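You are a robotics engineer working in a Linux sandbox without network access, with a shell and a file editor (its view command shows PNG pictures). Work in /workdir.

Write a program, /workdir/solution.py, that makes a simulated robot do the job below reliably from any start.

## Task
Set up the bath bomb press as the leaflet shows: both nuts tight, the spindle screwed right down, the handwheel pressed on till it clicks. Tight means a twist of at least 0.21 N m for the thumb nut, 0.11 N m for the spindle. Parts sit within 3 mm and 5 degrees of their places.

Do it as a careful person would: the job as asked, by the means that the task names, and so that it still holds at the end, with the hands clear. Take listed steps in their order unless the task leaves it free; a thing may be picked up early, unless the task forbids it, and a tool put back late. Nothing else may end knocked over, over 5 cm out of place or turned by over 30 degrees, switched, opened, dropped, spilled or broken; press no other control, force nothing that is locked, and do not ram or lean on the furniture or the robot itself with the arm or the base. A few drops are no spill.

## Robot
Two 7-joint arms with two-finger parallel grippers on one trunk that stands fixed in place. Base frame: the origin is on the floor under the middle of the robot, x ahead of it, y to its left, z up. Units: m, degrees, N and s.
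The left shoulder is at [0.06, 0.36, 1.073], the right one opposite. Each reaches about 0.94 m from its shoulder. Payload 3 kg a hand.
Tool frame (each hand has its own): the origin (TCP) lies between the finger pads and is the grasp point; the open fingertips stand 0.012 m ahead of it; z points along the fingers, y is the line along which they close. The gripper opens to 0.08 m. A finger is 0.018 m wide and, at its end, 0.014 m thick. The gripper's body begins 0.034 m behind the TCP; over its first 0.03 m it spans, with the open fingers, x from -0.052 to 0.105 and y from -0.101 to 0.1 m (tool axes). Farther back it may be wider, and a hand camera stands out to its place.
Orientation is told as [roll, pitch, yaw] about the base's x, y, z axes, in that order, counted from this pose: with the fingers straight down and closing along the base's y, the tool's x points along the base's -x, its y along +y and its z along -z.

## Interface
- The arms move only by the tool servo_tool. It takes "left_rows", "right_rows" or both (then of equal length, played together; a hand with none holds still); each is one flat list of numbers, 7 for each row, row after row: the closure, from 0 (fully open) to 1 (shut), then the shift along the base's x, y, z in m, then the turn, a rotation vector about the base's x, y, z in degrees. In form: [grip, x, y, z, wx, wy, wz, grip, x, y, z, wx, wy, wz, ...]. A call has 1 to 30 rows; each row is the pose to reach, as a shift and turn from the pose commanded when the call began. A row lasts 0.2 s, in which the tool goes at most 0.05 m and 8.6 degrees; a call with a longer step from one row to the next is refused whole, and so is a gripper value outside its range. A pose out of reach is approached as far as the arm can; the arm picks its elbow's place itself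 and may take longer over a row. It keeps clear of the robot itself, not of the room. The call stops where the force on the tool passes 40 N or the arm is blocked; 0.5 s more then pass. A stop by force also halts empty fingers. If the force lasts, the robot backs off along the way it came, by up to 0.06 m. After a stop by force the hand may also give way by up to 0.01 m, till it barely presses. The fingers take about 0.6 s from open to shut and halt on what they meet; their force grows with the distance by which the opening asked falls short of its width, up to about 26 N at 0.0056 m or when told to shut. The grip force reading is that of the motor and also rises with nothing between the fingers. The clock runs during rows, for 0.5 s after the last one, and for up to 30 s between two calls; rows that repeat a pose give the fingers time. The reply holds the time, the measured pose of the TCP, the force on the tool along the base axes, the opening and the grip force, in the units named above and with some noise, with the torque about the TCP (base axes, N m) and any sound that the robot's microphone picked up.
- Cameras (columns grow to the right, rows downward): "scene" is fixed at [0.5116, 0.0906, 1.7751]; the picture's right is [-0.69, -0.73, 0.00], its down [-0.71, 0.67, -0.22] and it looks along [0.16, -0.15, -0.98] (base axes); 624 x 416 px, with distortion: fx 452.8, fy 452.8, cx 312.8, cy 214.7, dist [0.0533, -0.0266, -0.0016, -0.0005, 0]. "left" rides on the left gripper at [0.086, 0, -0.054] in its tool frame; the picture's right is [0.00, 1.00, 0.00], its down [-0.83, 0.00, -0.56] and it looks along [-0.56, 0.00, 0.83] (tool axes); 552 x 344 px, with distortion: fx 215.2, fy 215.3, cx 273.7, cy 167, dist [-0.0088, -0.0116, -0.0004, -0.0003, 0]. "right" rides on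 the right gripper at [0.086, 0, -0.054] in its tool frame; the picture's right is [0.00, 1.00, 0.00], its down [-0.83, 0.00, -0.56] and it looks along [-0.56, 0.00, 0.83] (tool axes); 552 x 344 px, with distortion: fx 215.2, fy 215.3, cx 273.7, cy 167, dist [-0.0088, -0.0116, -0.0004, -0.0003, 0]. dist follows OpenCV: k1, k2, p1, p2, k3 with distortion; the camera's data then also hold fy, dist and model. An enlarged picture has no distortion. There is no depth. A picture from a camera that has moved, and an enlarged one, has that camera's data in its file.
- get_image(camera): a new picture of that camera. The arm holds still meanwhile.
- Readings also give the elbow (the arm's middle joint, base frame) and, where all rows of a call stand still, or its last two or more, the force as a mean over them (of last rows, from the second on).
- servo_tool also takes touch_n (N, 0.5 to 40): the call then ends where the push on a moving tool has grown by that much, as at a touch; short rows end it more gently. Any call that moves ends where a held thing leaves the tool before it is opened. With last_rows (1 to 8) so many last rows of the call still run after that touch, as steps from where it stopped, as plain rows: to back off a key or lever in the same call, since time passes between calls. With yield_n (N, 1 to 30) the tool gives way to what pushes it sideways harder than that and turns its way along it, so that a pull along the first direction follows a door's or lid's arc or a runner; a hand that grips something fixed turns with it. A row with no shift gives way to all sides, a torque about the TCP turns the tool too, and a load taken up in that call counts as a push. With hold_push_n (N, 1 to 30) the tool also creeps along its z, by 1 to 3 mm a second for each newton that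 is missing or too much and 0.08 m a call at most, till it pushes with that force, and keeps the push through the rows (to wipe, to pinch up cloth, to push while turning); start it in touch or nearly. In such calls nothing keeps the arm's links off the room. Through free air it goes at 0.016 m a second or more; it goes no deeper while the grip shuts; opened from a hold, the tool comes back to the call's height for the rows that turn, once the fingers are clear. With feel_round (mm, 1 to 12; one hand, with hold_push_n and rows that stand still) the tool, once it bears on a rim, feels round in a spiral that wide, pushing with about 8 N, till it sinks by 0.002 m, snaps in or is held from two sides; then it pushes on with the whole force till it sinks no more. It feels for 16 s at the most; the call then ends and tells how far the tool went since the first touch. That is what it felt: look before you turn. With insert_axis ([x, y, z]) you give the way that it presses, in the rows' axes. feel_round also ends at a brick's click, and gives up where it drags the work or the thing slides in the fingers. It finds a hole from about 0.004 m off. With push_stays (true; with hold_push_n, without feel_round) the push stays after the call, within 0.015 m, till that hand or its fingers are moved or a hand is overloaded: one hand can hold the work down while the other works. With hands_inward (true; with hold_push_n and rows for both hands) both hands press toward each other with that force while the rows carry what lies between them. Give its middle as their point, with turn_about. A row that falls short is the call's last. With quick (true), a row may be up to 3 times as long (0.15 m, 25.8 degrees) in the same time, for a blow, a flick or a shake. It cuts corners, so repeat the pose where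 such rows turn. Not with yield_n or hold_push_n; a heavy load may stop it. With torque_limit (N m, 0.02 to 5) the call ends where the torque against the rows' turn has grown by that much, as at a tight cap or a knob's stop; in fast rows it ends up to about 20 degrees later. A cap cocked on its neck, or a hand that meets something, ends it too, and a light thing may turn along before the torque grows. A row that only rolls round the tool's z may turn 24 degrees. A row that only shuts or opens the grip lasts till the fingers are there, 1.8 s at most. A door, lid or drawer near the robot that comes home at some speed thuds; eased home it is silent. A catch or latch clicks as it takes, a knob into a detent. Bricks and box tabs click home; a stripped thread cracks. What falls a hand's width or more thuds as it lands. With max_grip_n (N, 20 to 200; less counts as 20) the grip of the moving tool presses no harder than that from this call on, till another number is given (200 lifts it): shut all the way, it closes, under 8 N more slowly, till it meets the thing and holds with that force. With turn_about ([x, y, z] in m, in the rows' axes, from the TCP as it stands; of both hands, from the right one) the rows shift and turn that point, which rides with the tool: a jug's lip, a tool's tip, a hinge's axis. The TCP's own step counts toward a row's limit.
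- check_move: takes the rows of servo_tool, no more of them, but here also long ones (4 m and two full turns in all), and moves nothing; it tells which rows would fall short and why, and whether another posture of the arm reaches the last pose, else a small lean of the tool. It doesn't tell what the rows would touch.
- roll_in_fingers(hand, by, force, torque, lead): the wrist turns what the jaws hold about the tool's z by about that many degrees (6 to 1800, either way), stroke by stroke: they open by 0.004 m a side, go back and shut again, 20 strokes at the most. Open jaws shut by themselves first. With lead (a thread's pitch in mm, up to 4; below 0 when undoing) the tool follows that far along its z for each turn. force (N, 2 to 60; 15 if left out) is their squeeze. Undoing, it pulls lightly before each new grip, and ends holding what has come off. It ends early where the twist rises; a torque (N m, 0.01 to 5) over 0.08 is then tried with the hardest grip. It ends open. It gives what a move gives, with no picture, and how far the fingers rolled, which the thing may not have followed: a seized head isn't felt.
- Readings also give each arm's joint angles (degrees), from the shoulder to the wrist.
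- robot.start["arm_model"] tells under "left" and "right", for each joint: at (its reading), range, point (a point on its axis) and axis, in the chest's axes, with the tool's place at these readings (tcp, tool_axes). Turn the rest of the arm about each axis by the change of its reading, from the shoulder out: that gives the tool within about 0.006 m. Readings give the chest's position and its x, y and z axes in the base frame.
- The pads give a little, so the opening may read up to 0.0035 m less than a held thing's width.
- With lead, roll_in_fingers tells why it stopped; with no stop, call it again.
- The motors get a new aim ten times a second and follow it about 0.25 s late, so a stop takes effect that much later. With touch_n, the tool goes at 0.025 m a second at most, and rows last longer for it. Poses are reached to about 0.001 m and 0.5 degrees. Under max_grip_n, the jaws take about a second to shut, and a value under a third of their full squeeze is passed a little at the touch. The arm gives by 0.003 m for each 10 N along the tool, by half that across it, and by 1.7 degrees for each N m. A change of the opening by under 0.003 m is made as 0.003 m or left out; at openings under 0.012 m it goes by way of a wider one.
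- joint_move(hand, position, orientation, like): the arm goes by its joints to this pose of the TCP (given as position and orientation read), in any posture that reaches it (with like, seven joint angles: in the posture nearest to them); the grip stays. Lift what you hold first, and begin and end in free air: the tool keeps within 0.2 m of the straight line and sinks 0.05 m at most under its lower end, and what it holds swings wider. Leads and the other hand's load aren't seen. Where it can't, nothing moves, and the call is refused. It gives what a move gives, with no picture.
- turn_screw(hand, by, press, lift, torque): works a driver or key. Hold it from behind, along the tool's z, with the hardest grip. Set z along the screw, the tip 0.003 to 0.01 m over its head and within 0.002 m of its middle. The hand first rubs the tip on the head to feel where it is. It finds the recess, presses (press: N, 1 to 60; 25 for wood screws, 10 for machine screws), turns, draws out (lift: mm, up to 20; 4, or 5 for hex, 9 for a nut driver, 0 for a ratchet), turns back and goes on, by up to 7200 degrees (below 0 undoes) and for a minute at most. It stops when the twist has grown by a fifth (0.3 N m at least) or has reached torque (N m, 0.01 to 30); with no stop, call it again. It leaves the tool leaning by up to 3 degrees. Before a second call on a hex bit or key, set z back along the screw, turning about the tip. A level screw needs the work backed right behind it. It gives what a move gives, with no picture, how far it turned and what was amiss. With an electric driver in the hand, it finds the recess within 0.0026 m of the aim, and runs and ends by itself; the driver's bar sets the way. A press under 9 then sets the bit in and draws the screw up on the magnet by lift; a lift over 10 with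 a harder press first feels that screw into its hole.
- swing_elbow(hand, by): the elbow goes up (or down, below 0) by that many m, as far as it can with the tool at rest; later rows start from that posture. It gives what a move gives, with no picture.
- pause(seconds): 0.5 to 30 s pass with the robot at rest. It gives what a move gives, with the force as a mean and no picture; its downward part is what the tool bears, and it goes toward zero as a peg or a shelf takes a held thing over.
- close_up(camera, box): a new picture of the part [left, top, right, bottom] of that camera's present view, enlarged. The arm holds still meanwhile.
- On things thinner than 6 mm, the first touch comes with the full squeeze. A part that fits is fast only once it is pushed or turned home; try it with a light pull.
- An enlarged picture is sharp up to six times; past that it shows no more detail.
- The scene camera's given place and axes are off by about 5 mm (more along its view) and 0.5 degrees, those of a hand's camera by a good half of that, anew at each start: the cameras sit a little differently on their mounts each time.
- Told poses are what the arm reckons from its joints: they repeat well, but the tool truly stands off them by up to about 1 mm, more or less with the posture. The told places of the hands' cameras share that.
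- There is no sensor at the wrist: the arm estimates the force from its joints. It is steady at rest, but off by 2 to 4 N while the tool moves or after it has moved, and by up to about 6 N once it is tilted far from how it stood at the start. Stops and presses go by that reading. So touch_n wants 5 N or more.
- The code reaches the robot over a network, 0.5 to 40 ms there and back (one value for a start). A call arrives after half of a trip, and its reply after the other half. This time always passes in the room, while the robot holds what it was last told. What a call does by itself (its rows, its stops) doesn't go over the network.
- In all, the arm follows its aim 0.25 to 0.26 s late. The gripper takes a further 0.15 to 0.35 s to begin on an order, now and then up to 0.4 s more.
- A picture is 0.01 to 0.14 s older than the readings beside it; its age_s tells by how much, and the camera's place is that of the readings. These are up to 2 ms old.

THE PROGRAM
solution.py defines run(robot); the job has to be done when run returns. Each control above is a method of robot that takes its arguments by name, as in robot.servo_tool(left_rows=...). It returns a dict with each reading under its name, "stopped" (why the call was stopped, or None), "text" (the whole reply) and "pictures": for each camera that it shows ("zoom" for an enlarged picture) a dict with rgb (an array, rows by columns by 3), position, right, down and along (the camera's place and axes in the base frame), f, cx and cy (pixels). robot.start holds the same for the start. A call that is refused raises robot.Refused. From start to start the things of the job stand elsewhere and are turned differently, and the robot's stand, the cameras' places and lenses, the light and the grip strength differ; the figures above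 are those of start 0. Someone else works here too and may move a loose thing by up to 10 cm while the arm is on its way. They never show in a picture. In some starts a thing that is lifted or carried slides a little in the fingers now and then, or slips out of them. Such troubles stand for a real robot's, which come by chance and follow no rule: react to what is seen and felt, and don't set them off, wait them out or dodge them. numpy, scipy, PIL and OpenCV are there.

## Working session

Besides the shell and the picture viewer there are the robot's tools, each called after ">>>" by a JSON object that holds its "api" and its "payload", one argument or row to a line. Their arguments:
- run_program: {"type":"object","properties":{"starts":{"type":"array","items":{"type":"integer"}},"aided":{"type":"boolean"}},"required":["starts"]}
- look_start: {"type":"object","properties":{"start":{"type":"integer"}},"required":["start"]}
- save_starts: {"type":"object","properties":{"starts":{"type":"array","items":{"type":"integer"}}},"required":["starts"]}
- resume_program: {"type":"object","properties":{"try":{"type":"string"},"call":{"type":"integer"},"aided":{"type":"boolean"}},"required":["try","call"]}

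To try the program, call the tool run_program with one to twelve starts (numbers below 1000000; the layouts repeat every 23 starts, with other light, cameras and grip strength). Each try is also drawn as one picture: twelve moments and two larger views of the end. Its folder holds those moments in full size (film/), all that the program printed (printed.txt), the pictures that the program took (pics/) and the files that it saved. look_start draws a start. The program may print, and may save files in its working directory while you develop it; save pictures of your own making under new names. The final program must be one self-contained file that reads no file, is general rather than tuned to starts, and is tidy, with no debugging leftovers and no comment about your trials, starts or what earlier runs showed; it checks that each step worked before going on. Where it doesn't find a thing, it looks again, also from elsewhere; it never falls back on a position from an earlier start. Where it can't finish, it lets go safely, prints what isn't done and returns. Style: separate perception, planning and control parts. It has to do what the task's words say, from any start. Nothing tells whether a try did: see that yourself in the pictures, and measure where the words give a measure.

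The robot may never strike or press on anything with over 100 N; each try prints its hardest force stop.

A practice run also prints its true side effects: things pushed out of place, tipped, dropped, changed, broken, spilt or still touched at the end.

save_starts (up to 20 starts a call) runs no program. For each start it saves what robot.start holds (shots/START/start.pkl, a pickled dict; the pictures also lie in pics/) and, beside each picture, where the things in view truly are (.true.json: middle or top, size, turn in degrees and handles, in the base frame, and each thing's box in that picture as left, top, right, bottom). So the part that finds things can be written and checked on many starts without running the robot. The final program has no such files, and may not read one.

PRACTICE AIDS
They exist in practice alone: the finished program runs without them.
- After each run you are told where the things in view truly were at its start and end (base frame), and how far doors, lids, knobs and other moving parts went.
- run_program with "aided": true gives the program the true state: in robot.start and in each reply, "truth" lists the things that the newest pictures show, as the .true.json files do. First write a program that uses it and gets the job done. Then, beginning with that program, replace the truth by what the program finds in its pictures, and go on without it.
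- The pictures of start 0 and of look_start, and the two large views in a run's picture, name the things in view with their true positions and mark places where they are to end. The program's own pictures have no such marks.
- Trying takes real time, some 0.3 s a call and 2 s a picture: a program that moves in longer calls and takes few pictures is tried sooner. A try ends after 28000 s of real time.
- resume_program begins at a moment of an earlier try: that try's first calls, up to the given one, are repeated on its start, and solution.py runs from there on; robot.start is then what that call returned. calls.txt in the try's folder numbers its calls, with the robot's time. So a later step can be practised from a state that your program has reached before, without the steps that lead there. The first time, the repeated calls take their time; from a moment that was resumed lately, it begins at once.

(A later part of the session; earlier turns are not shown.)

```bash
cd /workdir && cat src/p3_*.py
```

```text
# ======================================================================================
# Perception
# ======================================================================================

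# Bounds on log(red / green), log(blue / green) and log(green), against the table's grey.
COLOURS = {
    'teal': ((-2, -0.09), (-0.25, 0.25), (-2, 2)),
    'pink': ((0.29, 2), (-0.10, 0.25), (-2, 2)),
    'purple': ((0.05, 0.5), (0.15, 2), (-2, 2)),
    'brass': ((-0.2, 1), (-4, -0.56), (-2, 2)),
    'wood': ((0, 0.45), (-0.55, -0.14), (-1, 2)),
    'black': ((-0.25, 0.2), (-0.16, 0.2), (-4, -0.36)),
}

# How far a pose may be from its guess: shifts (m) and turns (degrees) along three axes.
FLAT = np.array([0.05, 0.05, 0.2 * MM, 0.03, 0.03, 30])
LOOSE = np.array([0.02, 0.02, 0.01, 20, 20, 20])
HELD = np.array([4 * MM, 0.3 * MM, 4 * MM, 0.7, 8, 1])
GUIDE = np.array([1.5 * MM, 1.5 * MM, 0.2 * MM, 0.05, 0.05, 0.5])
MOUNT = np.array([2.5 * MM, 2.5 * MM, 4 * MM, 0.3, 0.3, 0.3])
RADIANS = np.array([1, 1, 1] + [np.pi / 180] * 3)

Match = namedtuple('Match', 'edges colour count')
Sighting = namedtuple('Sighting', 'points gradients offsets strengths scales')


def moved(pose, twist, point):
    return shift(twist[:3]) @ turn_in_place(pose, twist[3:], point)


def sample(image, pixels):
    """The image's values at these pixels; zero outside it."""
    height, width = image.shape[:2]
    column, row = np.moveaxis(np.rint(np.clip(pixels, -1, 9999)).astype(int), -1, 0)
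    inside = (column >= 0) & (row >= 0) & (column < width) & (row < height)
    values = image.reshape(height * width, -1)[np.where(inside, row * width + column, 0)]
    return values * inside[..., None], inside


class Camera:
    """What is learnt about a hand camera: the error of its mount, and its colour cast."""

    def __init__(self):
        self.mount = np.zeros(6)
        self.grey = np.zeros(3)

    def balance(self, views):
        spots = grid(np.arange(0.6, 0.95, 0.01), np.arange(-0.6, 0.6, 0.01), [TABLE])
        seen = [sample(view.logs[:240], view.project(spots)[0]) for view in views]
        logs = np.vstack([values[inside] for values, inside in seen])
        warmth = logs[:, 0] - logs[:, 2]
        low, high = np.percentile(warmth, [15, 50])
        self.grey = np.median(logs[(warmth >= low) & (warmth <= high)], 0)


class View:
    """An undistorted picture from a hand camera."""

    def __init__(self, picture, camera, tool, opening):
        self.camera, self.tool = camera, tool
        self.fingers = fingers(tool, opening)
        left, _, right = np.linalg.svd(np.transpose([picture[key] for key in ('right', 'down', 'along')]))
        self.told = shift(picture['position'])
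        self.told[:3, :3] = left @ right
        self.focal, self.middle = picture['f'], np.array([picture['cx'], picture['cy']])
        self.rgb = picture['rgb']
        self.image = cv2.GaussianBlur(np.sqrt(self.rgb.astype(np.float32) / 255), (0, 0), 0.8)
        self.heeded = np.ones(self.rgb.shape[:2], np.uint8)
        self.maps = {}

    @property
    def logs(self):
        return np.log(255 * self.image ** 2 + 8)

    @property
    def pose(self):
        return self.told @ shift(self.camera.mount[:3]) @ turn(self.camera.mount[3:])

    def project(self, points):
        local = to_local(self.pose, points)
        depth = np.maximum(local[..., 2:], 1e-3)
        return self.focal * local[..., :2] / depth + self.middle, depth[..., 0]

    def scale(self, point):
        """Pixels to a metre at this point."""
        return self.focal / max(0.05, self.project(point)[1])

    def shows(self, point):
        return bool(sample(self.image, self.project(point)[0])[1])

    def without(self, things, colour=None):
        """A copy whose maps leave out what these things, or this colour, account for."""
        view = copy.copy(self)
        view.heeded, view.maps = self.heeded.copy(), {}
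        if colour:
            patches = cv2.blur(self.colour_map(colour), (9, 9)) > 0.6
            view.heeded[cv2.dilate(patches.astype(np.uint8), np.ones((15, 15))) > 0] = 0
        for thing in (*things, *self.fingers):
            for solid in thing.shape.solids:
                pixels, depth = self.project(to_world(thing.pose, solid.skin(min(0.03, thing.shape.radius / 5))[0]))
                if (depth > 0.02).sum() < 3:
                    continue
                hull = cv2.convexHull(np.rint(pixels[depth > 0.02]).astype(np.int32))
                cv2.polylines(view.heeded, [hull], True, 0, 5)
                if solid not in PLATES:
                    cv2.fillConvexPoly(view.heeded, hull, 0)
        return view

    def edge_map(self, blur):
        """Edges as vectors of twice their normal's angle, spread over some pixels."""
        level = max(0, round(2 * np.log2(blur)))
        if 'edges' not in self.maps:
            dx, dy = (cv2.Sobel(self.image, cv2.CV_32F, *order) / 4 for order in ((1, 0), (0, 1)))
            doubled = np.dstack([dot(dx, dx) - dot(dy, dy), 2 * dot(dx, dy)])
            power = length(doubled)
            angle = np.arctan2(doubled[..., 1], doubled[..., 0]) / 2
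            rows, columns = np.indices(power.shape, np.float32)
            beside = [cv2.remap(power, columns + s * np.cos(angle), rows + s * np.sin(angle), cv2.INTER_LINEAR)
                      for s in (-1, 1)]
            ridge = (power >= np.maximum(*beside)) * self.heeded
            self.maps['edges'] = doubled * (ridge / (power + 0.05 ** 2))[..., None]
        if level not in self.maps:
            sigma = 2 ** (level / 2)
            field = cv2.GaussianBlur(self.maps['edges'], (0, 0), sigma) * np.float32(2.5 * sigma)
            self.maps[level] = field / np.maximum(length(field), 1)[..., None]
        return self.maps[level]

    def colour_map(self, colour):
        """How much each pixel has this colour. Steel has none, and shows by its edges."""
        if colour is None:
            return length(self.edge_map(1))
        if colour not in self.maps:
            red, green, blue = np.moveaxis(self.logs - self.camera.grey, -1, 0)
            margins = [np.minimum(value - low, high - value)
                       for value, (low, high) in zip((red - green, blue - green, green), COLOURS[colour])]
            self.maps[colour] = np.clip(0.5 + np.min(margins, 0) / 0.08, 0, 1).astype(np.float32) * self.heeded
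        return self.maps[colour]

    def nearest_edges(self, pixels, normals, reach):
        """How far along each normal the likeliest edge lies, and how strong it is."""
        half = int(np.clip(3 * reach.max(), 4, 60))
        steps = np.arange(-half - 2, half + 3)
        along = normals[:, ::-1] * (1, -1)
        profile = 0
        for aside in (-2, 0, 2):
            spots = ((pixels + aside * along)[:, None] + normals[:, None] * steps[:, None]).astype(np.float32)
            profile = profile + cv2.remap(self.image, spots, None, cv2.INTER_LINEAR, borderMode=cv2.BORDER_REPLICATE) / 3
        slope = length(profile[:, 2:] - profile[:, :-2])
        before, here, after = slope[:, :-2], slope[:, 1:-1], slope[:, 2:]
        steps = steps[2:-2]
        score = ((here >= before) & (here >= after)) * here ** 2 / (here ** 2 + 0.04 ** 2)
        score = score * np.exp(-0.5 * (steps / reach[:, None]) ** 2)
        best = np.arange(len(pixels)), score.argmax(1)
        between = 0.5 * (before - after)[best] / np.minimum((before - 2 * here + after)[best], -1e-6)
        return steps[best[1]] + np.clip(between, -0.5, 0.5), score[best]

    def unhidden(self, points, things):
        eye = origin(self.pose)
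        seen = sample(self.image[4:-4, 4:-4, :1], self.project(points)[0] - 4)[1]
        for thing in (*things, *self.fingers):
            if seen.any():
                seen[seen] = ~thing.hides(points[seen], eye)
        return seen

    def sight(self, thing, others, reach):
        """Pairs the thing's visible edge points with edges in the picture."""
        pose = self.pose
        points, tangents, facing = thing.shape.outline(to_local(thing.pose, origin(pose))[None])
        points, tangents = to_world(thing.pose, points[facing]), tangents[facing[0]] @ thing.pose[:3, :3].T
        seen = self.unhidden(points, [thing, *others])
        if not seen.any():
            return None
        points, tangents = points[seen], tangents[seen]
        pixels, depth = self.project(points)
        across = np.cross(points - origin(pose), tangents) @ pose[:3, :3]
        across /= length(across[:, :2])[:, None] + 1e-12
        scales = self.focal / depth
        offsets, strengths = self.nearest_edges(pixels, across[:, :2], np.maximum(reach * scales, 1.2))
        return Sighting(points, scales[:, None] * across @ pose[:3, :3].T, offsets, strengths, scales)


def refine(things, views, others, spread, reaches=(4, 2.5, 1.5, 1, 0.7), axes=np.eye(4), cameras=()):
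    """Moves the things till their edges lie on those in the views.

    spread holds each near its guess, along the given axes. reaches (mm) is how far to
    look for edges in each round. The mounts of the listed cameras are corrected as well.
    """
    guesses = [(thing.pose, thing.centre) for thing in things]
    state = np.concatenate([np.zeros(6 * len(things)), *(camera.mount for camera in cameras)])
    prior = np.diag(np.concatenate([np.tile(spread, len(things)), np.tile(MOUNT, len(cameras))]) ** -2.0)
    basis = axes[:3, :3]
    for reach in reaches:
        slopes, offsets, weights, noises = [], [], [], []
        for view in views:
            for k, thing in enumerate(things):
                seen = view.sight(thing, [other for other in (*things, *others) if other is not thing], reach * MM)
                if seen is None:
                    continue
                slope = np.zeros((len(seen.points), len(state) // 6, 2, 3))
                slope[:, k] = np.stack([seen.gradients, np.cross(seen.points - thing.centre, seen.gradients)], 1) @ basis
                if view.camera in cameras:
                    lever = np.cross(seen.points - origin(view.pose), seen.gradients)
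                    slot = len(things) + cameras.index(view.camera)
                    slope[:, slot] = -np.stack([seen.gradients, lever], 1) @ view.pose[:3, :3]
                slopes.append(slope.reshape(len(slope), -1) * np.tile(RADIANS, len(state) // 6))
                offsets.append(seen.offsets)
                weights.append(seen.strengths)
                noises.append(np.hypot(0.6, 0.2 * reach * MM * seen.scales))
        if not slopes:
            return
        slope, offset, weight, noise = map(np.concatenate, (slopes, offsets, weights, noises))
        step, trust = np.zeros(len(state)), np.ones(len(offset))
        for _ in range(5):
            weighted = slope.T * (0.15 * weight * trust / noise ** 2)
            step = np.linalg.solve(weighted @ slope + prior, weighted @ offset - prior @ state)
            trust = 1 / (1 + ((offset - slope @ step) / noise) ** 2)
        state = state + step
        twists = state.reshape(-1, 6)
        for thing, (pose, centre), twist in zip(things, guesses, twists):
            thing.pose = moved(pose, (twist.reshape(2, 3) @ basis.T).ravel(), centre)
        for camera, twist in zip(cameras, twists[len(things):]):
            camera.mount = twist


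def match(thing, views, others, reach=0.8):
    """The share of the thing's visible edges, and of its colour, that the views bear out."""
    others = [other for other in others if other is not thing]
    strengths, colours = [np.zeros(0)], [np.zeros(0)]
    for view in views:
        seen = view.sight(thing, others, reach * MM)
        if seen is None:
            continue
        strengths.append(seen.strengths)
        if thing.shape.colour:
            points, normals = thing.shape.body
            points = to_world(thing.pose, points - MM * normals)
            facing = dot(unit(origin(view.pose) - points), normals @ thing.pose[:3, :3].T) > 0.3
            points = points[facing & view.unhidden(points, others)]
            colours.append(sample(view.colour_map(thing.shape.colour), view.project(points)[0])[0][:, 0])
    strengths, colours = np.concatenate(strengths), np.concatenate(colours)
    return Match(strengths.sum() / (len(strengths) + 3), colours.mean() if len(colours) else 1.0, len(strengths))


def agreement(shape, poses, views, blur):
    """A quick score for many poses of a shape, which ignores what hides what."""
    body, normals = (values[::max(1, len(values) // 30)] for values in shape.body)
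    scores = []
    for batch in np.array_split(poses, len(poses) // 2000 + 1):
        edges = colour = edge_count = colour_count = 0
        for view in views:
            to_camera = relative(view.pose, batch)
            eyes = -np.einsum('nji,nj->ni', to_camera[:, :3, :3], origin(to_camera))
            points, tangents, facing = shape.outline(eyes, rough=True)
            to_camera = to_camera.astype(np.float32)
            points = to_world(to_camera, points.astype(np.float32))
            tangents = tangents.astype(np.float32) @ np.swapaxes(to_camera[:, :3, :3], 1, 2)
            flat = points[..., :2] / np.maximum(points[..., 2:], 1e-3)
            du, dv = np.moveaxis(tangents[..., :2] - flat * tangents[..., 2:], -1, 0)
            field = view.edge_map(blur * view.scale(np.median(origin(poses), 0)))
            field = sample(field, view.focal * flat + view.middle)[0]
            response = (field[..., 0] * (dv * dv - du * du) - 2 * field[..., 1] * du * dv) / (du * du + dv * dv + 1e-9)
            edges, edge_count = edges + dot(response, facing), edge_count + facing.sum(1)
            if shape.colour:
                facing = eyes @ normals.T > dot(normals, body)
                points = to_world(to_camera, body - 2 * MM * normals)
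                pixels = view.focal * points[..., :2] / np.maximum(points[..., 2:], 1e-3) + view.middle
                colour = colour + dot(sample(view.colour_map(shape.colour), pixels)[0][..., 0], facing)
                colour_count = colour_count + facing.sum(1)
        scores.append(edges / (edge_count + 5) + 0.5 * colour / (colour_count + 1))
    return np.concatenate(scores)


def grounded(shape, turns):
    """These attitudes, as poses that rest on a level surface with the centre over its origin."""
    lowest = to_world(turns, shape.skin)[..., 2].min(1)
    return shift(-(turns[:, :3, :3] @ shape.centre) * (1, 1, 0) - lowest[:, None] * Z) @ turns


def attitudes(shape, step):
    """The ways a shape may be found resting."""
    fine = np.degrees(2 * step / shape.radius)
    rests = []
    for tilt in shape.tilts or (0,):
        ways = spaced(0, 360, fine / max(1e-3, np.sin(np.radians(tilt))))
        spins = spaced(0, shape.period, fine)
        rests += [about(Z, way) @ about(Y, tilt) @ about(Z, spin) for way in ways for spin in spins]
    rests = grounded(shape, np.array(rests))
    return np.concatenate([rests, shift(RAIL_HEIGHT * Z) @ rests]) if shape is CROSSBAR else rests


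def floor_under(points, things):
    """The height of the table, board or stand under these points."""
    floor = np.full(points.shape[:-1], TABLE)
    for thing in things:
        plate = thing.shape.solids[0]
        if plate in PLATES:
            over = plate.distance(to_local(thing.pose, points) * (1, 1, 0) + 5 * MM * Z) < 0
            floor[over] = TABLE + plate.levels[-1]
    return floor


def likely_spots(shape, views, area, known, step):
    """Free places on the table or boards where the views show something of the shape's kind."""
    spots = grid(np.arange(area[0], area[1], step), np.arange(area[2], area[3], step), [TABLE])
    if shape.tilts is None:
        if shape.colour is None:
            return spots
        middles = spots + 0.01 * Z
    else:
        spots[:, 2] = floor_under(spots, known)
        middles = spots + (0.014 if shape is SPINDLE else 1.4 * shape.centre[2]) * Z
    total = count = 0
    for view in views:
        cue = cv2.GaussianBlur(view.colour_map(shape.colour), (0, 0), min(shape.radius / 4, 0.01) * view.scale(middles.mean(0)))
        values, inside = sample(cue, view.project(middles)[0])
        total, count = total + values[:, 0], count + inside
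    cue = total / np.maximum(count, min(2, len(views)))
    for thing in known:
        if shape.tilts is None:
            cue[thing.distance(spots + 5 * MM * Z) < 0.04] = 0
        else:
            cue[thing.distance(spots + 0.012 * Z) < (0.003 if thing.shape not in (BOARD, STAND) else -1)] = 0
    best = np.argsort(-cue)[:1500]
    return spots[best[cue[best] > (0.5 if shape is SPINDLE else 0.25) * cue.max()]] if cue.max() > 0.1 else spots[:0]


def distinct(shape, poses, scores, count):
    """The best poses that differ from each other."""
    centres, chosen = to_world(poses, shape.centre[None])[:, 0], []
    scores = scores.copy()
    while len(chosen) < count and scores.max() > -9:
        best = scores.argmax()
        chosen.append(poses[best])
        alike = angle_between(axis_of(poses), axis_of(poses[best])) < 35
        if shape.period >= 180:
            alike &= np.abs(axis_of(poses, 0) @ axis_of(poses[best], 0)) > 0.9
        scores[alike & (length(centres - centres[best]) < 0.3 * shape.radius)] = -9
    return np.array(chosen)


def climb(shape, poses, views, step):
    """Improves each pose by trying small changes of it, ever finer."""
    random = np.random.default_rng(0)
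    free = np.array([1, 1, 0.8, 0.25, 0.25, 1] if shape.tilts else [1, 1, 0, 0, 0, 1])
    for size in step * np.array([1, 0.8, 0.6, 0.45, 0.3]):
        twists = random.normal(size=(len(poses), 50, 6)) * free * 0.7 * np.repeat([size, np.degrees(size / shape.radius)], 3)
        twists[:, 0] = 0
        centres = to_world(poses, shape.centre[None])
        trials = shift(twists[..., :3] + centres) @ turn(twists[..., 3:]) @ shift(-centres) @ poses[:, None]
        scores = agreement(shape, trials.reshape(-1, 4, 4), views, 0.7 * size).reshape(len(poses), -1)
        poses = trials[np.arange(len(poses)), scores.argmax(1)]
    return poses, scores.max(1)


def merit(thing, found, views):
    """Favours the pose that explains the most. Ridges fit many poses, so there the area covered counts."""
    value = (found.edges * min(1, 0.5 + found.colour) - 0.4) * np.sqrt(found.count)
    if thing.shape is SPINDLE:
        for view in views:
            scale = view.scale(thing.centre) * MM
            covered = view.heeded - view.without([thing]).heeded
            value += (covered * (view.colour_map(None) - 0.2)).sum() / scale ** 2 / 60
    return value


def convincing(found):
    return found.edges > 0.5 and found.colour > 0.3 and found.count >= 20


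def best_fit(shape, poses, views, known, step, spread, axes=np.eye(4)):
    """The best fitting thing that grows out of these poses; None if none convinces."""
    results = []
    for pose in poses:
        thing = Thing(shape, pose)
        refine([thing], views, known, spread, np.array([0.6, 0.4, 0.3, 0.2, 0.15, 0.12]) * step / MM, axes)
        results.append((thing, match(thing, views, known, step / MM / 6)))
    thing, found = max(results, key=lambda result: merit(*result, views))
    return thing if convincing(found) else None


def find(shape, views, known, area=WORK_AREA, guess=None):
    """Searches an area of the table for a thing of this shape; None if there is none."""
    step = float(np.clip(shape.radius / 12, 5 * MM, 15 * MM))
    views = [view.without(known, 'teal' if shape in (SLEEVE, SPINDLE) else None) for view in views]
    spots = likely_spots(shape, views, area, known, step)
    poses = [] if guess is None else [guess]
    if len(spots):
        rests = attitudes(shape, step)
        if shape is LEAFLET:
            rests = rests[axis_of(rests, 1)[:, 0] > 0.8]
        seeds = (shift(spots)[:, None] @ rests).reshape(-1, 4, 4)
        seeds = distinct(shape, seeds, agreement(shape, seeds, views, 0.8 * step), 14)
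        poses += list(distinct(shape, *climb(shape, seeds, views, step), 5))
    return best_fit(shape, poses, views, known, step, LOOSE if shape.tilts else FLAT) if poses else None


def refit(thing, views, known, spread, scatter=3 * MM, turns=(0,)):
    """Measures a thing that is close to where it was; tells whether it was there."""
    others = [other for other in known if other is not thing]
    offsets = scatter * np.array([(0, 0, 0), X, -X, Y, -Y])
    poses = [shift(offset) @ thing.pose @ about(Z, angle) for angle in turns for offset in offsets]
    found = best_fit(thing.shape, poses, [view.without(others) for view in views], others, max(5 * MM, scatter), spread)
    if found:
        thing.pose = found.pose
    return bool(found)


def gauge(held, view, known):
    """The held part's pose in the tool frame, after any slide in the fingers; None if it isn't seen."""
    view, shape = view.without(known), held.shape
    x, z, pitch, skew = grid(*[np.arange(-12, 13, 3) * MM] * 2, np.arange(-30, 31, 7.5),
                             np.arange(-24, 25, 12) if shape is SPINDLE else [0]).T
    slides = view.tool @ shift(np.outer(x, X) + np.outer(z, Z)) @ about(Z, skew) @ about(Y, pitch) @ held.pose
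    poses = [view.tool @ held.pose, *distinct(shape, slides, agreement(shape, slides, [view], 2 * MM), 3)]
    found = best_fit(shape, poses, [view], known, 5 * MM, HELD, view.tool)
    return found and relative(view.tool, found.pose)


def find_fixtures(boards, views):
    """The holder and the rails that one of the boards carries."""
    frames = np.array([board.pose @ about(Z, half) for board in boards for half in (0, 180)])
    frame = frames[agreement(HOLDER, frames @ HOLDER_ON_BOARD, views, 3 * MM).argmax()]
    holder = Thing(HOLDER, frame @ HOLDER_ON_BOARD)
    return [holder, Thing(RAILS, frame)] if refit(holder, views, [], FLAT) else []


def find_table_edge(views, limit):
    """The table's near edge, with the x axis of its pose pointing across the table."""
    x, yaw = grid(np.arange(limit - 0.25, limit, 0.005), np.arange(-15, 15.1, 0.5)).T
    poses = shift(np.outer(x, X) + TABLE * Z) @ about(Z, yaw)
    return Thing(TABLE_EDGE, poses[agreement(TABLE_EDGE, poses, views, 4 * MM).argmax()])


def around(point, half):
    return point[0] - half, point[0] + half, point[1] - half, point[1] + half


class Scene:
    """Everything found so far, apart from what a hand holds."""

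    def __init__(self):
        self.things, self.fitted = [], []
        self.stand = self.edge = None

    def add(self, thing):
        if thing:
            self.things.append(thing)
        return thing

    def forget(self, thing):
        self.things, self.fitted = self.others(thing), [part for part in self.fitted if part is not thing]

    def others(self, thing):
        return [other for other in self.things if other is not thing]

    def loose(self, shape):
        return [thing for thing in self.things if thing.shape is shape and thing not in self.fitted]

    def riders(self, plate):
        """The things that rest on a board or on the stand."""
        return [thing for thing in self.others(plate)
                if thing.shape.solids[0] not in PLATES and floor_under(thing.centre[None], [plate])[0] > TABLE]

    def carry(self, things, change):
        for thing in things:
            thing.pose = change @ thing.pose
```

```bash
cd /workdir && cat build; cat src/p1_geometry.py src/p2_models.py
```

```text
#!/usr/bin/env python
"""build [final | RESUME=path STOP=n EXTRA=file]"""
import sys,glob
src='\n\n'.join(open(f).read().rstrip('\n')+'\n' for f in sorted(glob.glob('/workdir/src/p*.py')))
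if 'final' not in sys.argv:
    o=dict(a.split('=',1) for a in sys.argv[1:])
    extra=open(o['EXTRA']).read() if 'EXTRA' in o else ''
    if 'STOP' in o: extra+='\ndel STEPS[%s:]'%o['STOP']
    src+='\nRESUME=%r\nVERBOSE=%s\nEXTRA=%r\nATTEMPTS=%s\n'%(o.get('RESUME'),o.get('V',1),extra,o.get('ATTEMPTS','ATTEMPTS'))+open('/workdir/dev/harness.py').read()
compile(src,'solution.py','exec');open('/workdir/solution.py','w').write(src)
"""Assembles the bath bomb press.

The parts are found by fitting their edges to pictures from the hand cameras. Grasps
and paths are planned against a model of the hands, the arms and everything found.
Each step is checked by touch and by sight before the next one begins.
"""
import copy
import functools
from collections import namedtuple

import cv2
import numpy as np
from scipy.spatial.transform import Rotation

# ======================================================================================
# Geometry: metres and degrees; a pose is a 4 x 4 matrix, or a stack of them
# ======================================================================================

MM = 0.001
X, Y, Z = np.eye(3)


def length(vector):
    return np.linalg.norm(vector, axis=-1)


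def unit(vector):
    return vector / (length(vector)[..., None] + 1e-12)


def dot(a, b):
    return (a * b).sum(-1)


def heading(vector):
    return np.degrees(np.arctan2(vector[..., 1], vector[..., 0]))


def toward(angle):
    """The level unit vector with this heading."""
    angle = np.radians(angle)
    return np.stack([np.cos(angle), np.sin(angle), np.zeros_like(angle)], -1)


def angle_between(a, b):
    return np.degrees(np.arctan2(length(np.cross(a, b)), dot(a, b)))


def swing(a, b):
    """The shortest rotation vector that takes direction a to direction b."""
    return unit(np.cross(a, b)) * angle_between(a, b)[..., None]


def shift(vector):
    vector = np.asarray(vector, float)
    pose = np.tile(np.eye(4), vector.shape[:-1] + (1, 1))
    pose[..., :3, 3] = vector
    return pose


def turn(vector):
    vector = np.asarray(vector, float)
    matrices = Rotation.from_rotvec(vector.reshape(-1, 3), degrees=True).as_matrix()
    pose = shift(np.zeros_like(vector))
    pose[..., :3, :3] = matrices.reshape(vector.shape + (3,))
    return pose


def about(axis, angle):
    return turn(np.multiply.outer(angle, axis))


def turn_in_place(pose, vector, point=None):
    point = origin(pose) if point is None else point
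    return shift(point) @ turn(vector) @ shift(-point) @ pose


def turn_between(start, end):
    """The rotation vector, in base axes, from one pose's attitude to another's."""
    return Rotation.from_matrix(end[..., :3, :3] @ start[:3, :3].T).as_rotvec(degrees=True)


def origin(pose):
    return pose[..., :3, 3]


def axis_of(pose, index=2):
    return pose[..., :3, index]


def to_world(pose, points):
    if pose.ndim == 2:
        return points @ pose[:3, :3].T + pose[:3, 3]
    return points @ np.swapaxes(pose[..., :3, :3], -1, -2) + pose[..., None, :3, 3]


def to_local(pose, points):
    return (points - pose[:3, 3]) @ pose[:3, :3]


def relative(base, pose):
    return np.linalg.inv(base) @ pose


def spaced(start, end, step):
    """The middles of equal pieces, at most a step long, between two values."""
    count = max(1, int(np.ceil(abs(end - start) / step)))
    return start + (end - start) * (np.arange(count) + 0.5) / count


def grid(*values):
    return np.stack(np.meshgrid(*values, indexing='ij'), -1).reshape(-1, len(values))


class Round:
    """A cylinder or tube along z, given in millimetres."""

    def __init__(self, radius, low, high, bore=0, x=0):
        self.radius, self.low, self.high, self.bore = np.array([radius, low, high, bore]) * MM
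        self.foot = x * MM * X
        self.corners = MM * grid((x - radius, x + radius), (-radius, radius), (low, high))

    def distance(self, points):
        out = length((points - self.foot)[..., :2])
        side = np.maximum(out - self.radius, self.bore - out if self.bore else -1)
        end = np.maximum(self.low - points[..., 2], points[..., 2] - self.high)
        inside = np.minimum(np.maximum(side, end), 0)
        return np.hypot(np.maximum(side, 0), np.maximum(end, 0)) + inside

    def hides(self, points, eye, slack):
        start, ray = points - self.foot, eye - points + 1e-9

        def within(radius):
            a, b = dot(ray[:, :2], ray[:, :2]), dot(start[:, :2], ray[:, :2])
            root = np.sqrt(np.maximum(b * b - a * (dot(start[:, :2], start[:, :2]) - radius ** 2), 0))
            return (-b - root) / a, (-b + root) / a

        ends = (np.array([[self.low + slack], [self.high - slack]]) - start[:, 2]) / ray[:, 2]
        enter, leave = within(self.radius - slack)
        enter = np.maximum(np.maximum(enter, ends.min(0)), 0)
        leave = np.minimum(np.minimum(leave, ends.max(0)), 1)
        if not self.bore:
            return enter < leave
        into_bore, out_of_bore = within(self.bore + slack)
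        return (enter < leave) & ((enter < into_bore) | (leave > out_of_bore))

    def skin(self, step):
        """Points on the outer surface, and their normals."""
        rings = [(self.radius, z, 0) for z in (self.low, *spaced(self.low, self.high, step), self.high)]
        for radius in spaced(self.bore, self.radius, step):
            rings += [(radius, self.low, -1), (radius, self.high, 1)]
        points, normals = [], []
        for radius, z, face in rings:
            out = toward(spaced(0, 360, min(60, np.degrees(step / radius))))
            points.append(self.foot + radius * out + z * Z)
            normals.append(np.tile(face * Z, (len(out), 1)) if face else out)
        return np.vstack(points), np.vstack(normals)


class Block:
    """The solid between two level rectangles (x0, x1, y0, y1), given in millimetres."""

    def __init__(self, low, high, bottom, top=None):
        corners = MM * np.array([[(x0, y0, z), (x1, y0, z), (x1, y1, z), (x0, y1, z)]
                                 for z, (x0, x1, y0, y1) in ((low, bottom), (high, top or bottom))])
        sides = [[corners[0, k - 1], corners[0, k], corners[1, k], corners[1, k - 1]] for k in range(4)]
        self.corners = corners.reshape(-1, 3)
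        self.faces = np.array(sides + [corners[0, ::-1], corners[1]])
        self.normals = unit(np.cross(self.faces[:, 2] - self.faces[:, 0], self.faces[:, 3] - self.faces[:, 1]))
        self.levels = dot(self.normals, self.faces[:, 0])

    def distance(self, points):
        return (points @ self.normals.T - self.levels).max(-1)

    def hides(self, points, eye, slack):
        rate = (eye - points) @ self.normals.T + 1e-12
        crossing = (self.levels - slack - points @ self.normals.T) / rate
        enter = np.where(rate < 0, crossing, 0).max(1)
        return np.maximum(enter, 0) < np.minimum(np.where(rate > 0, crossing, 1).min(1), 1)

    def skin(self, step):
        points, normals = [], []
        for (a, b, c, d), normal in zip(self.faces, self.normals):
            counts = 1 + np.ceil(np.array([length(b - a), length(d - a)]) / step).astype(int)
            u, v = grid(*(np.linspace(0, 1, count) for count in counts)).T[..., None]
            points.append((a + u * (b - a)) * (1 - v) + (d + u * (c - d)) * v)
            normals.append(np.tile(normal, (len(u), 1)))
        return np.vstack(points), np.vstack(normals)


# ======================================================================================
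# Models: solids and edges of the parts, in millimetres from the middle of their base
# ======================================================================================

TABLE = 0.74
WORK_AREA = (0.50, 1.02, -0.75, 0.75)


def circle(radius, z, face=1, wall=1, x=0, lobes=(0, 0), step=2.5):
    """An edge as points, tangents and the normals of the two faces that meet there."""
    angle = spaced(0, 360, min(30, np.degrees(step / radius)))
    out, along = toward(angle), toward(angle + 90)
    count, depth = lobes
    phase = np.radians(count * angle)[:, None]
    tangents = unit(radius * along - depth * count * np.sin(phase) * out)
    points = x * X + (radius + depth * np.cos(phase)) * out + z * Z
    return np.stack([points * MM, tangents, np.tile(face * Z, (len(out), 1)), wall * np.cross(tangents, Z)], 1)


def line(start, end, first, second, step):
    start, end = np.array(start, float), np.array(end, float)
    along = unit(end - start)
    return np.array([[(start + s * along) * MM, along, first, second] for s in spaced(0, length(end - start), step)])


def rectangle(half_x, half_y, z, face=1, x=0, step=5):
    corners = np.array([(-1, -1, 1), (1, -1, 1), (1, 1, 1), (-1, 1, 1)]) * (half_x, half_y, z) + x * X
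    return np.vstack([line(corners[k - 1], corners[k], face * Z, np.cross(unit(corners[k] - corners[k - 1]), Z), step)
                      for k in range(4)])


def flank(radius, low, high, x=0, step=2.5):
    """The outline of a cylinder's side, as rows of a point on the axis and the radius."""
    return MM * np.array([(x, 0, z, radius) for z in spaced(low, high, step)])


class Shape:
    """What a kind of thing looks like and how much room it takes.

    tilts: the leans at which it may be found; None for things that always lie flat.
    period: the turn about z after which it looks the same; 0 for round things.
    dull: only its outline shows, not its creases.
    grain: ridges that help to spot it, though their exact places aren't known.
    """

    def __init__(self, name, solids, edges=(), flanks=(), colour=None, tilts=None, period=0, dull=False, grain=()):
        self.name, self.solids, self.colour = name, solids, colour
        self.tilts, self.period, self.dull = tilts, period, dull
        self.edges = np.vstack([np.zeros((0, 4, 3)), *edges])
        self.flanks = np.vstack([np.zeros((0, 4)), *flanks])
        every = max(1, (len(self.edges) + 2 * len(self.flanks)) // 80)
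        self.rough = np.vstack([self.edges[::every], *grain]), self.flanks[::every]
        corners = np.vstack([solid.skin(0.05)[0] for solid in solids])
        self.centre = (corners.min(0) + corners.max(0)) / 2
        self.radius = length(corners - self.centre).max()
        self.skin = np.vstack([solid.skin(max(6 * MM, self.radius / 10))[0] for solid in solids])
        self.body = solids[0].skin(self.radius / 3)

    def distance(self, points):
        return np.min([solid.distance(points) for solid in self.solids], 0)

    def outline(self, eyes, rough=False):
        """For each eye: the edge points, their tangents, and which of them face it."""
        edges, flanks = self.rough if rough else (self.edges, self.flanks)
        points, tangents, first, second = np.moveaxis(edges, 1, 0)
        facing = [eyes @ normals.T > dot(normals, points) for normals in (first, second)]
        facing = facing[0] ^ facing[1] if self.dull else facing[0] | facing[1]
        middles, radii = flanks[:, :3], flanks[:, 3:]
        level = (eyes[:, None] - middles) * (1, 1, 0)
        cosine = np.minimum(radii / (length(level)[..., None] + 1e-9), 1)
        near = middles + radii * cosine * unit(level)
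        aside = radii * np.sqrt(1 - cosine ** 2) * np.cross(Z, unit(level))
        points = np.concatenate([np.broadcast_to(points, (len(eyes), *points.shape)), near + aside, near - aside], 1)
        tangents = np.vstack([tangents, np.tile(Z, (2 * len(middles), 1))])
        return points, tangents, np.hstack([facing, np.ones((len(eyes), 2 * len(middles)), bool)])


class Thing:
    """A shape at a pose."""

    def __init__(self, shape, pose):
        self.shape, self.pose = shape, pose

    @property
    def centre(self):
        return to_world(self.pose, self.shape.centre)

    def distance(self, points):
        return self.shape.distance(to_local(self.pose, points))

    def hides(self, points, eye):
        points, eye = to_local(self.pose, points), to_local(self.pose, eye)
        ray = unit(eye - points)
        close = length(np.cross(self.shape.centre - points, ray)) < self.shape.radius
        hidden = np.zeros(len(points), bool)
        if close.any():
            hidden[close] = np.any([solid.hides(points[close], eye, 0.5 * MM) for solid in self.shape.solids], 0)
        return hidden


POSTS = (-72, 72)
STAND = Shape(
    'stand',
    [Block(0, 12.3, (-100, 100, -55, 55)), Round(31.5, 12.3, 19.4, bore=26),
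     *(Round(7, 12.3, 135, x=x) for x in POSTS), *(Round(4, 135, 164.5, x=x) for x in POSTS)],
    [rectangle(100, 55, 12.3), circle(31.5, 19.3), circle(26, 19.3, wall=-1),
     *(circle(radius, z, x=x, step=2) for x in POSTS for radius, z in ((7, 135), (3, 165)))],
    [*(flank(7, 45, 135, x, step=4) for x in POSTS), *(flank(4, 136, 163, x, step=2) for x in POSTS)],
    colour='teal', period=180)
CUP = Shape(
    'cup', [Round(25.5, 0, 31, bore=23)],
    [circle(25.5, 0, face=-1), circle(25.3, 31.3), circle(23, 32, wall=-1)], [flank(25.5, 1, 30)],
    colour='pink', tilts=(0, 20, 90, 180))
SLEEVE = Shape(
    'sleeve', [Round(29.5, 0, 57, bore=26)],
    [circle(29.5, 0, face=-1), circle(29.4, 57.5), circle(26, 56.7, wall=-1)], [flank(29.5, 1, 56, step=4)],
    tilts=(0, 18, 90))
PLUNGER = Shape(
    'plunger', [Round(25.5, 0, 31.5), Round(11, 31.5, 72.5)],
    [circle(25.5, 0, face=-1), circle(25.5, 31.5), circle(10.4, 73, step=2)], [flank(25.5, 1, 30), flank(11, 33, 71)],
    colour='purple', tilts=(0, 18, 90))
CROSSBAR = Shape(
    'crossbar', [Block(0, 12, (-87, 87, -15, 15)), Round(11.8, 12, 16.4, bore=6.2)],
    [rectangle(87, 15, 12), rectangle(87, 15, 0, face=-1), circle(11.8, 16.2, step=2), circle(6.2, 16.8, wall=-1, step=2),
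     *(circle(4.5, 12, wall=-1, x=x, step=2) for x in POSTS)],
    colour='teal', tilts=(0,), period=180)
NUT = Shape(
    'thumb nut', [Round(14.6, 5.5, 15, bore=4.2), Round(8.5, 0, 5.5, bore=4.2)],
    [circle(14.6, 15), circle(14.6, 5.5, face=-1), circle(4.3, 15, wall=-1, step=1.5), circle(8.5, 0, face=-1)],
    [flank(14.6, 6, 14.5)], colour='brass', tilts=(0, 25, 55, 180))
SPINDLE = Shape(
    'spindle', [Round(13.8, 36, 52), Round(5.7, 0.5, 36), Round(5, 52, 63.5)],
    [circle(13.8, 36, face=-1), circle(13.8, 52), circle(4.4, 64), circle(4.4, 0, face=-1)],
    [flank(5.5, 1, 35, step=2), flank(13.8, 36, 52, step=2), flank(5, 52, 63, step=2)], tilts=(90,),
    grain=[*(line(13.8 * out + 39 * Z, 13.8 * out + 49 * Z, out, out, 5) for out in toward(np.arange(0, 360, 30))),
           *(circle(5, z, face=0)[::2] for z in range(4, 34, 4))])
WHEEL = Shape(
    'handwheel', [Round(25.5, 14.5, 25.3), Round(11.5, 0, 14.5)],
    [circle(25.5, 25.3, lobes=(8, 1.3)), circle(25.5, 14.5, face=-1, lobes=(8, 1.3)), circle(11.5, 0, face=-1)],
    [flank(26, 15, 25), flank(11.5, 0, 14)], colour='black', tilts=(0, 20, 180), period=45, dull=True)
BOARD = Shape(
    'board', [Block(0, 10, (-115, 115, -120, 120))], [rectangle(115, 120, 9.5, step=8)], colour='wood', period=180)
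RAILS = Shape('rails', [Block(10, 20, (x - 4, x + 4, -26, 26)) for x in (-45, 45)])
RAIL_HEIGHT = 0.010
HOLDER = Shape('holder', [Round(13.5, 10, 50)], [circle(13.5, 50), circle(6.5, 50, wall=-1)], colour='wood')
HOLDER_ON_BOARD = shift([-0.055, 0.080, 0])
PLATES = (BOARD.solids[0], STAND.solids[0])
LEAFLET = Shape(
    'leaflet', [Block(0, 265, (-210, 210, -96, 96), (-210, 210, -2, 2))],
    [line((-210, -96, 2), (210, -96, 2), Z, -Y, 10),
     *(line((x, -96, 2), (x, -30, 184), Z, -Y, 10) for x in (-210, 210))], period=360)
TABLE_EDGE = Shape('table edge', [Block(-30, 0, (0, 30, -500, 500))], [line((0, -500, 0), (0, 500, 0), Z, -X, 12)])

FINGER = Shape('finger', [Block(-8, 12.5, (-9, 9, 0, 15), (-9, 9, 0, 14)),
                          Block(-34, -8, (-10.5, 10.5, 11, 27), (-9, 9, 0, 15))])
PALM = Shape('palm', [Block(-100, -34, (-32, 32, -101, 101), (-20, 20, -101, 101)),
                      Block(-78, -34, (66, 106, -20, 20)), Block(-112, -78, (20, 70, -15, 15), (55, 100, -15, 15)),
                      Block(-82, -38, (-52, -25, -16, 16)), Round(46, -160, -100), Block(-150, -115, (-25, 25, 40, 85))])


def fingers(tool, opening):
    return [Thing(FINGER, tool @ about(Z, side) @ shift(opening / 2 * Y)) for side in (0, 180)]
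```

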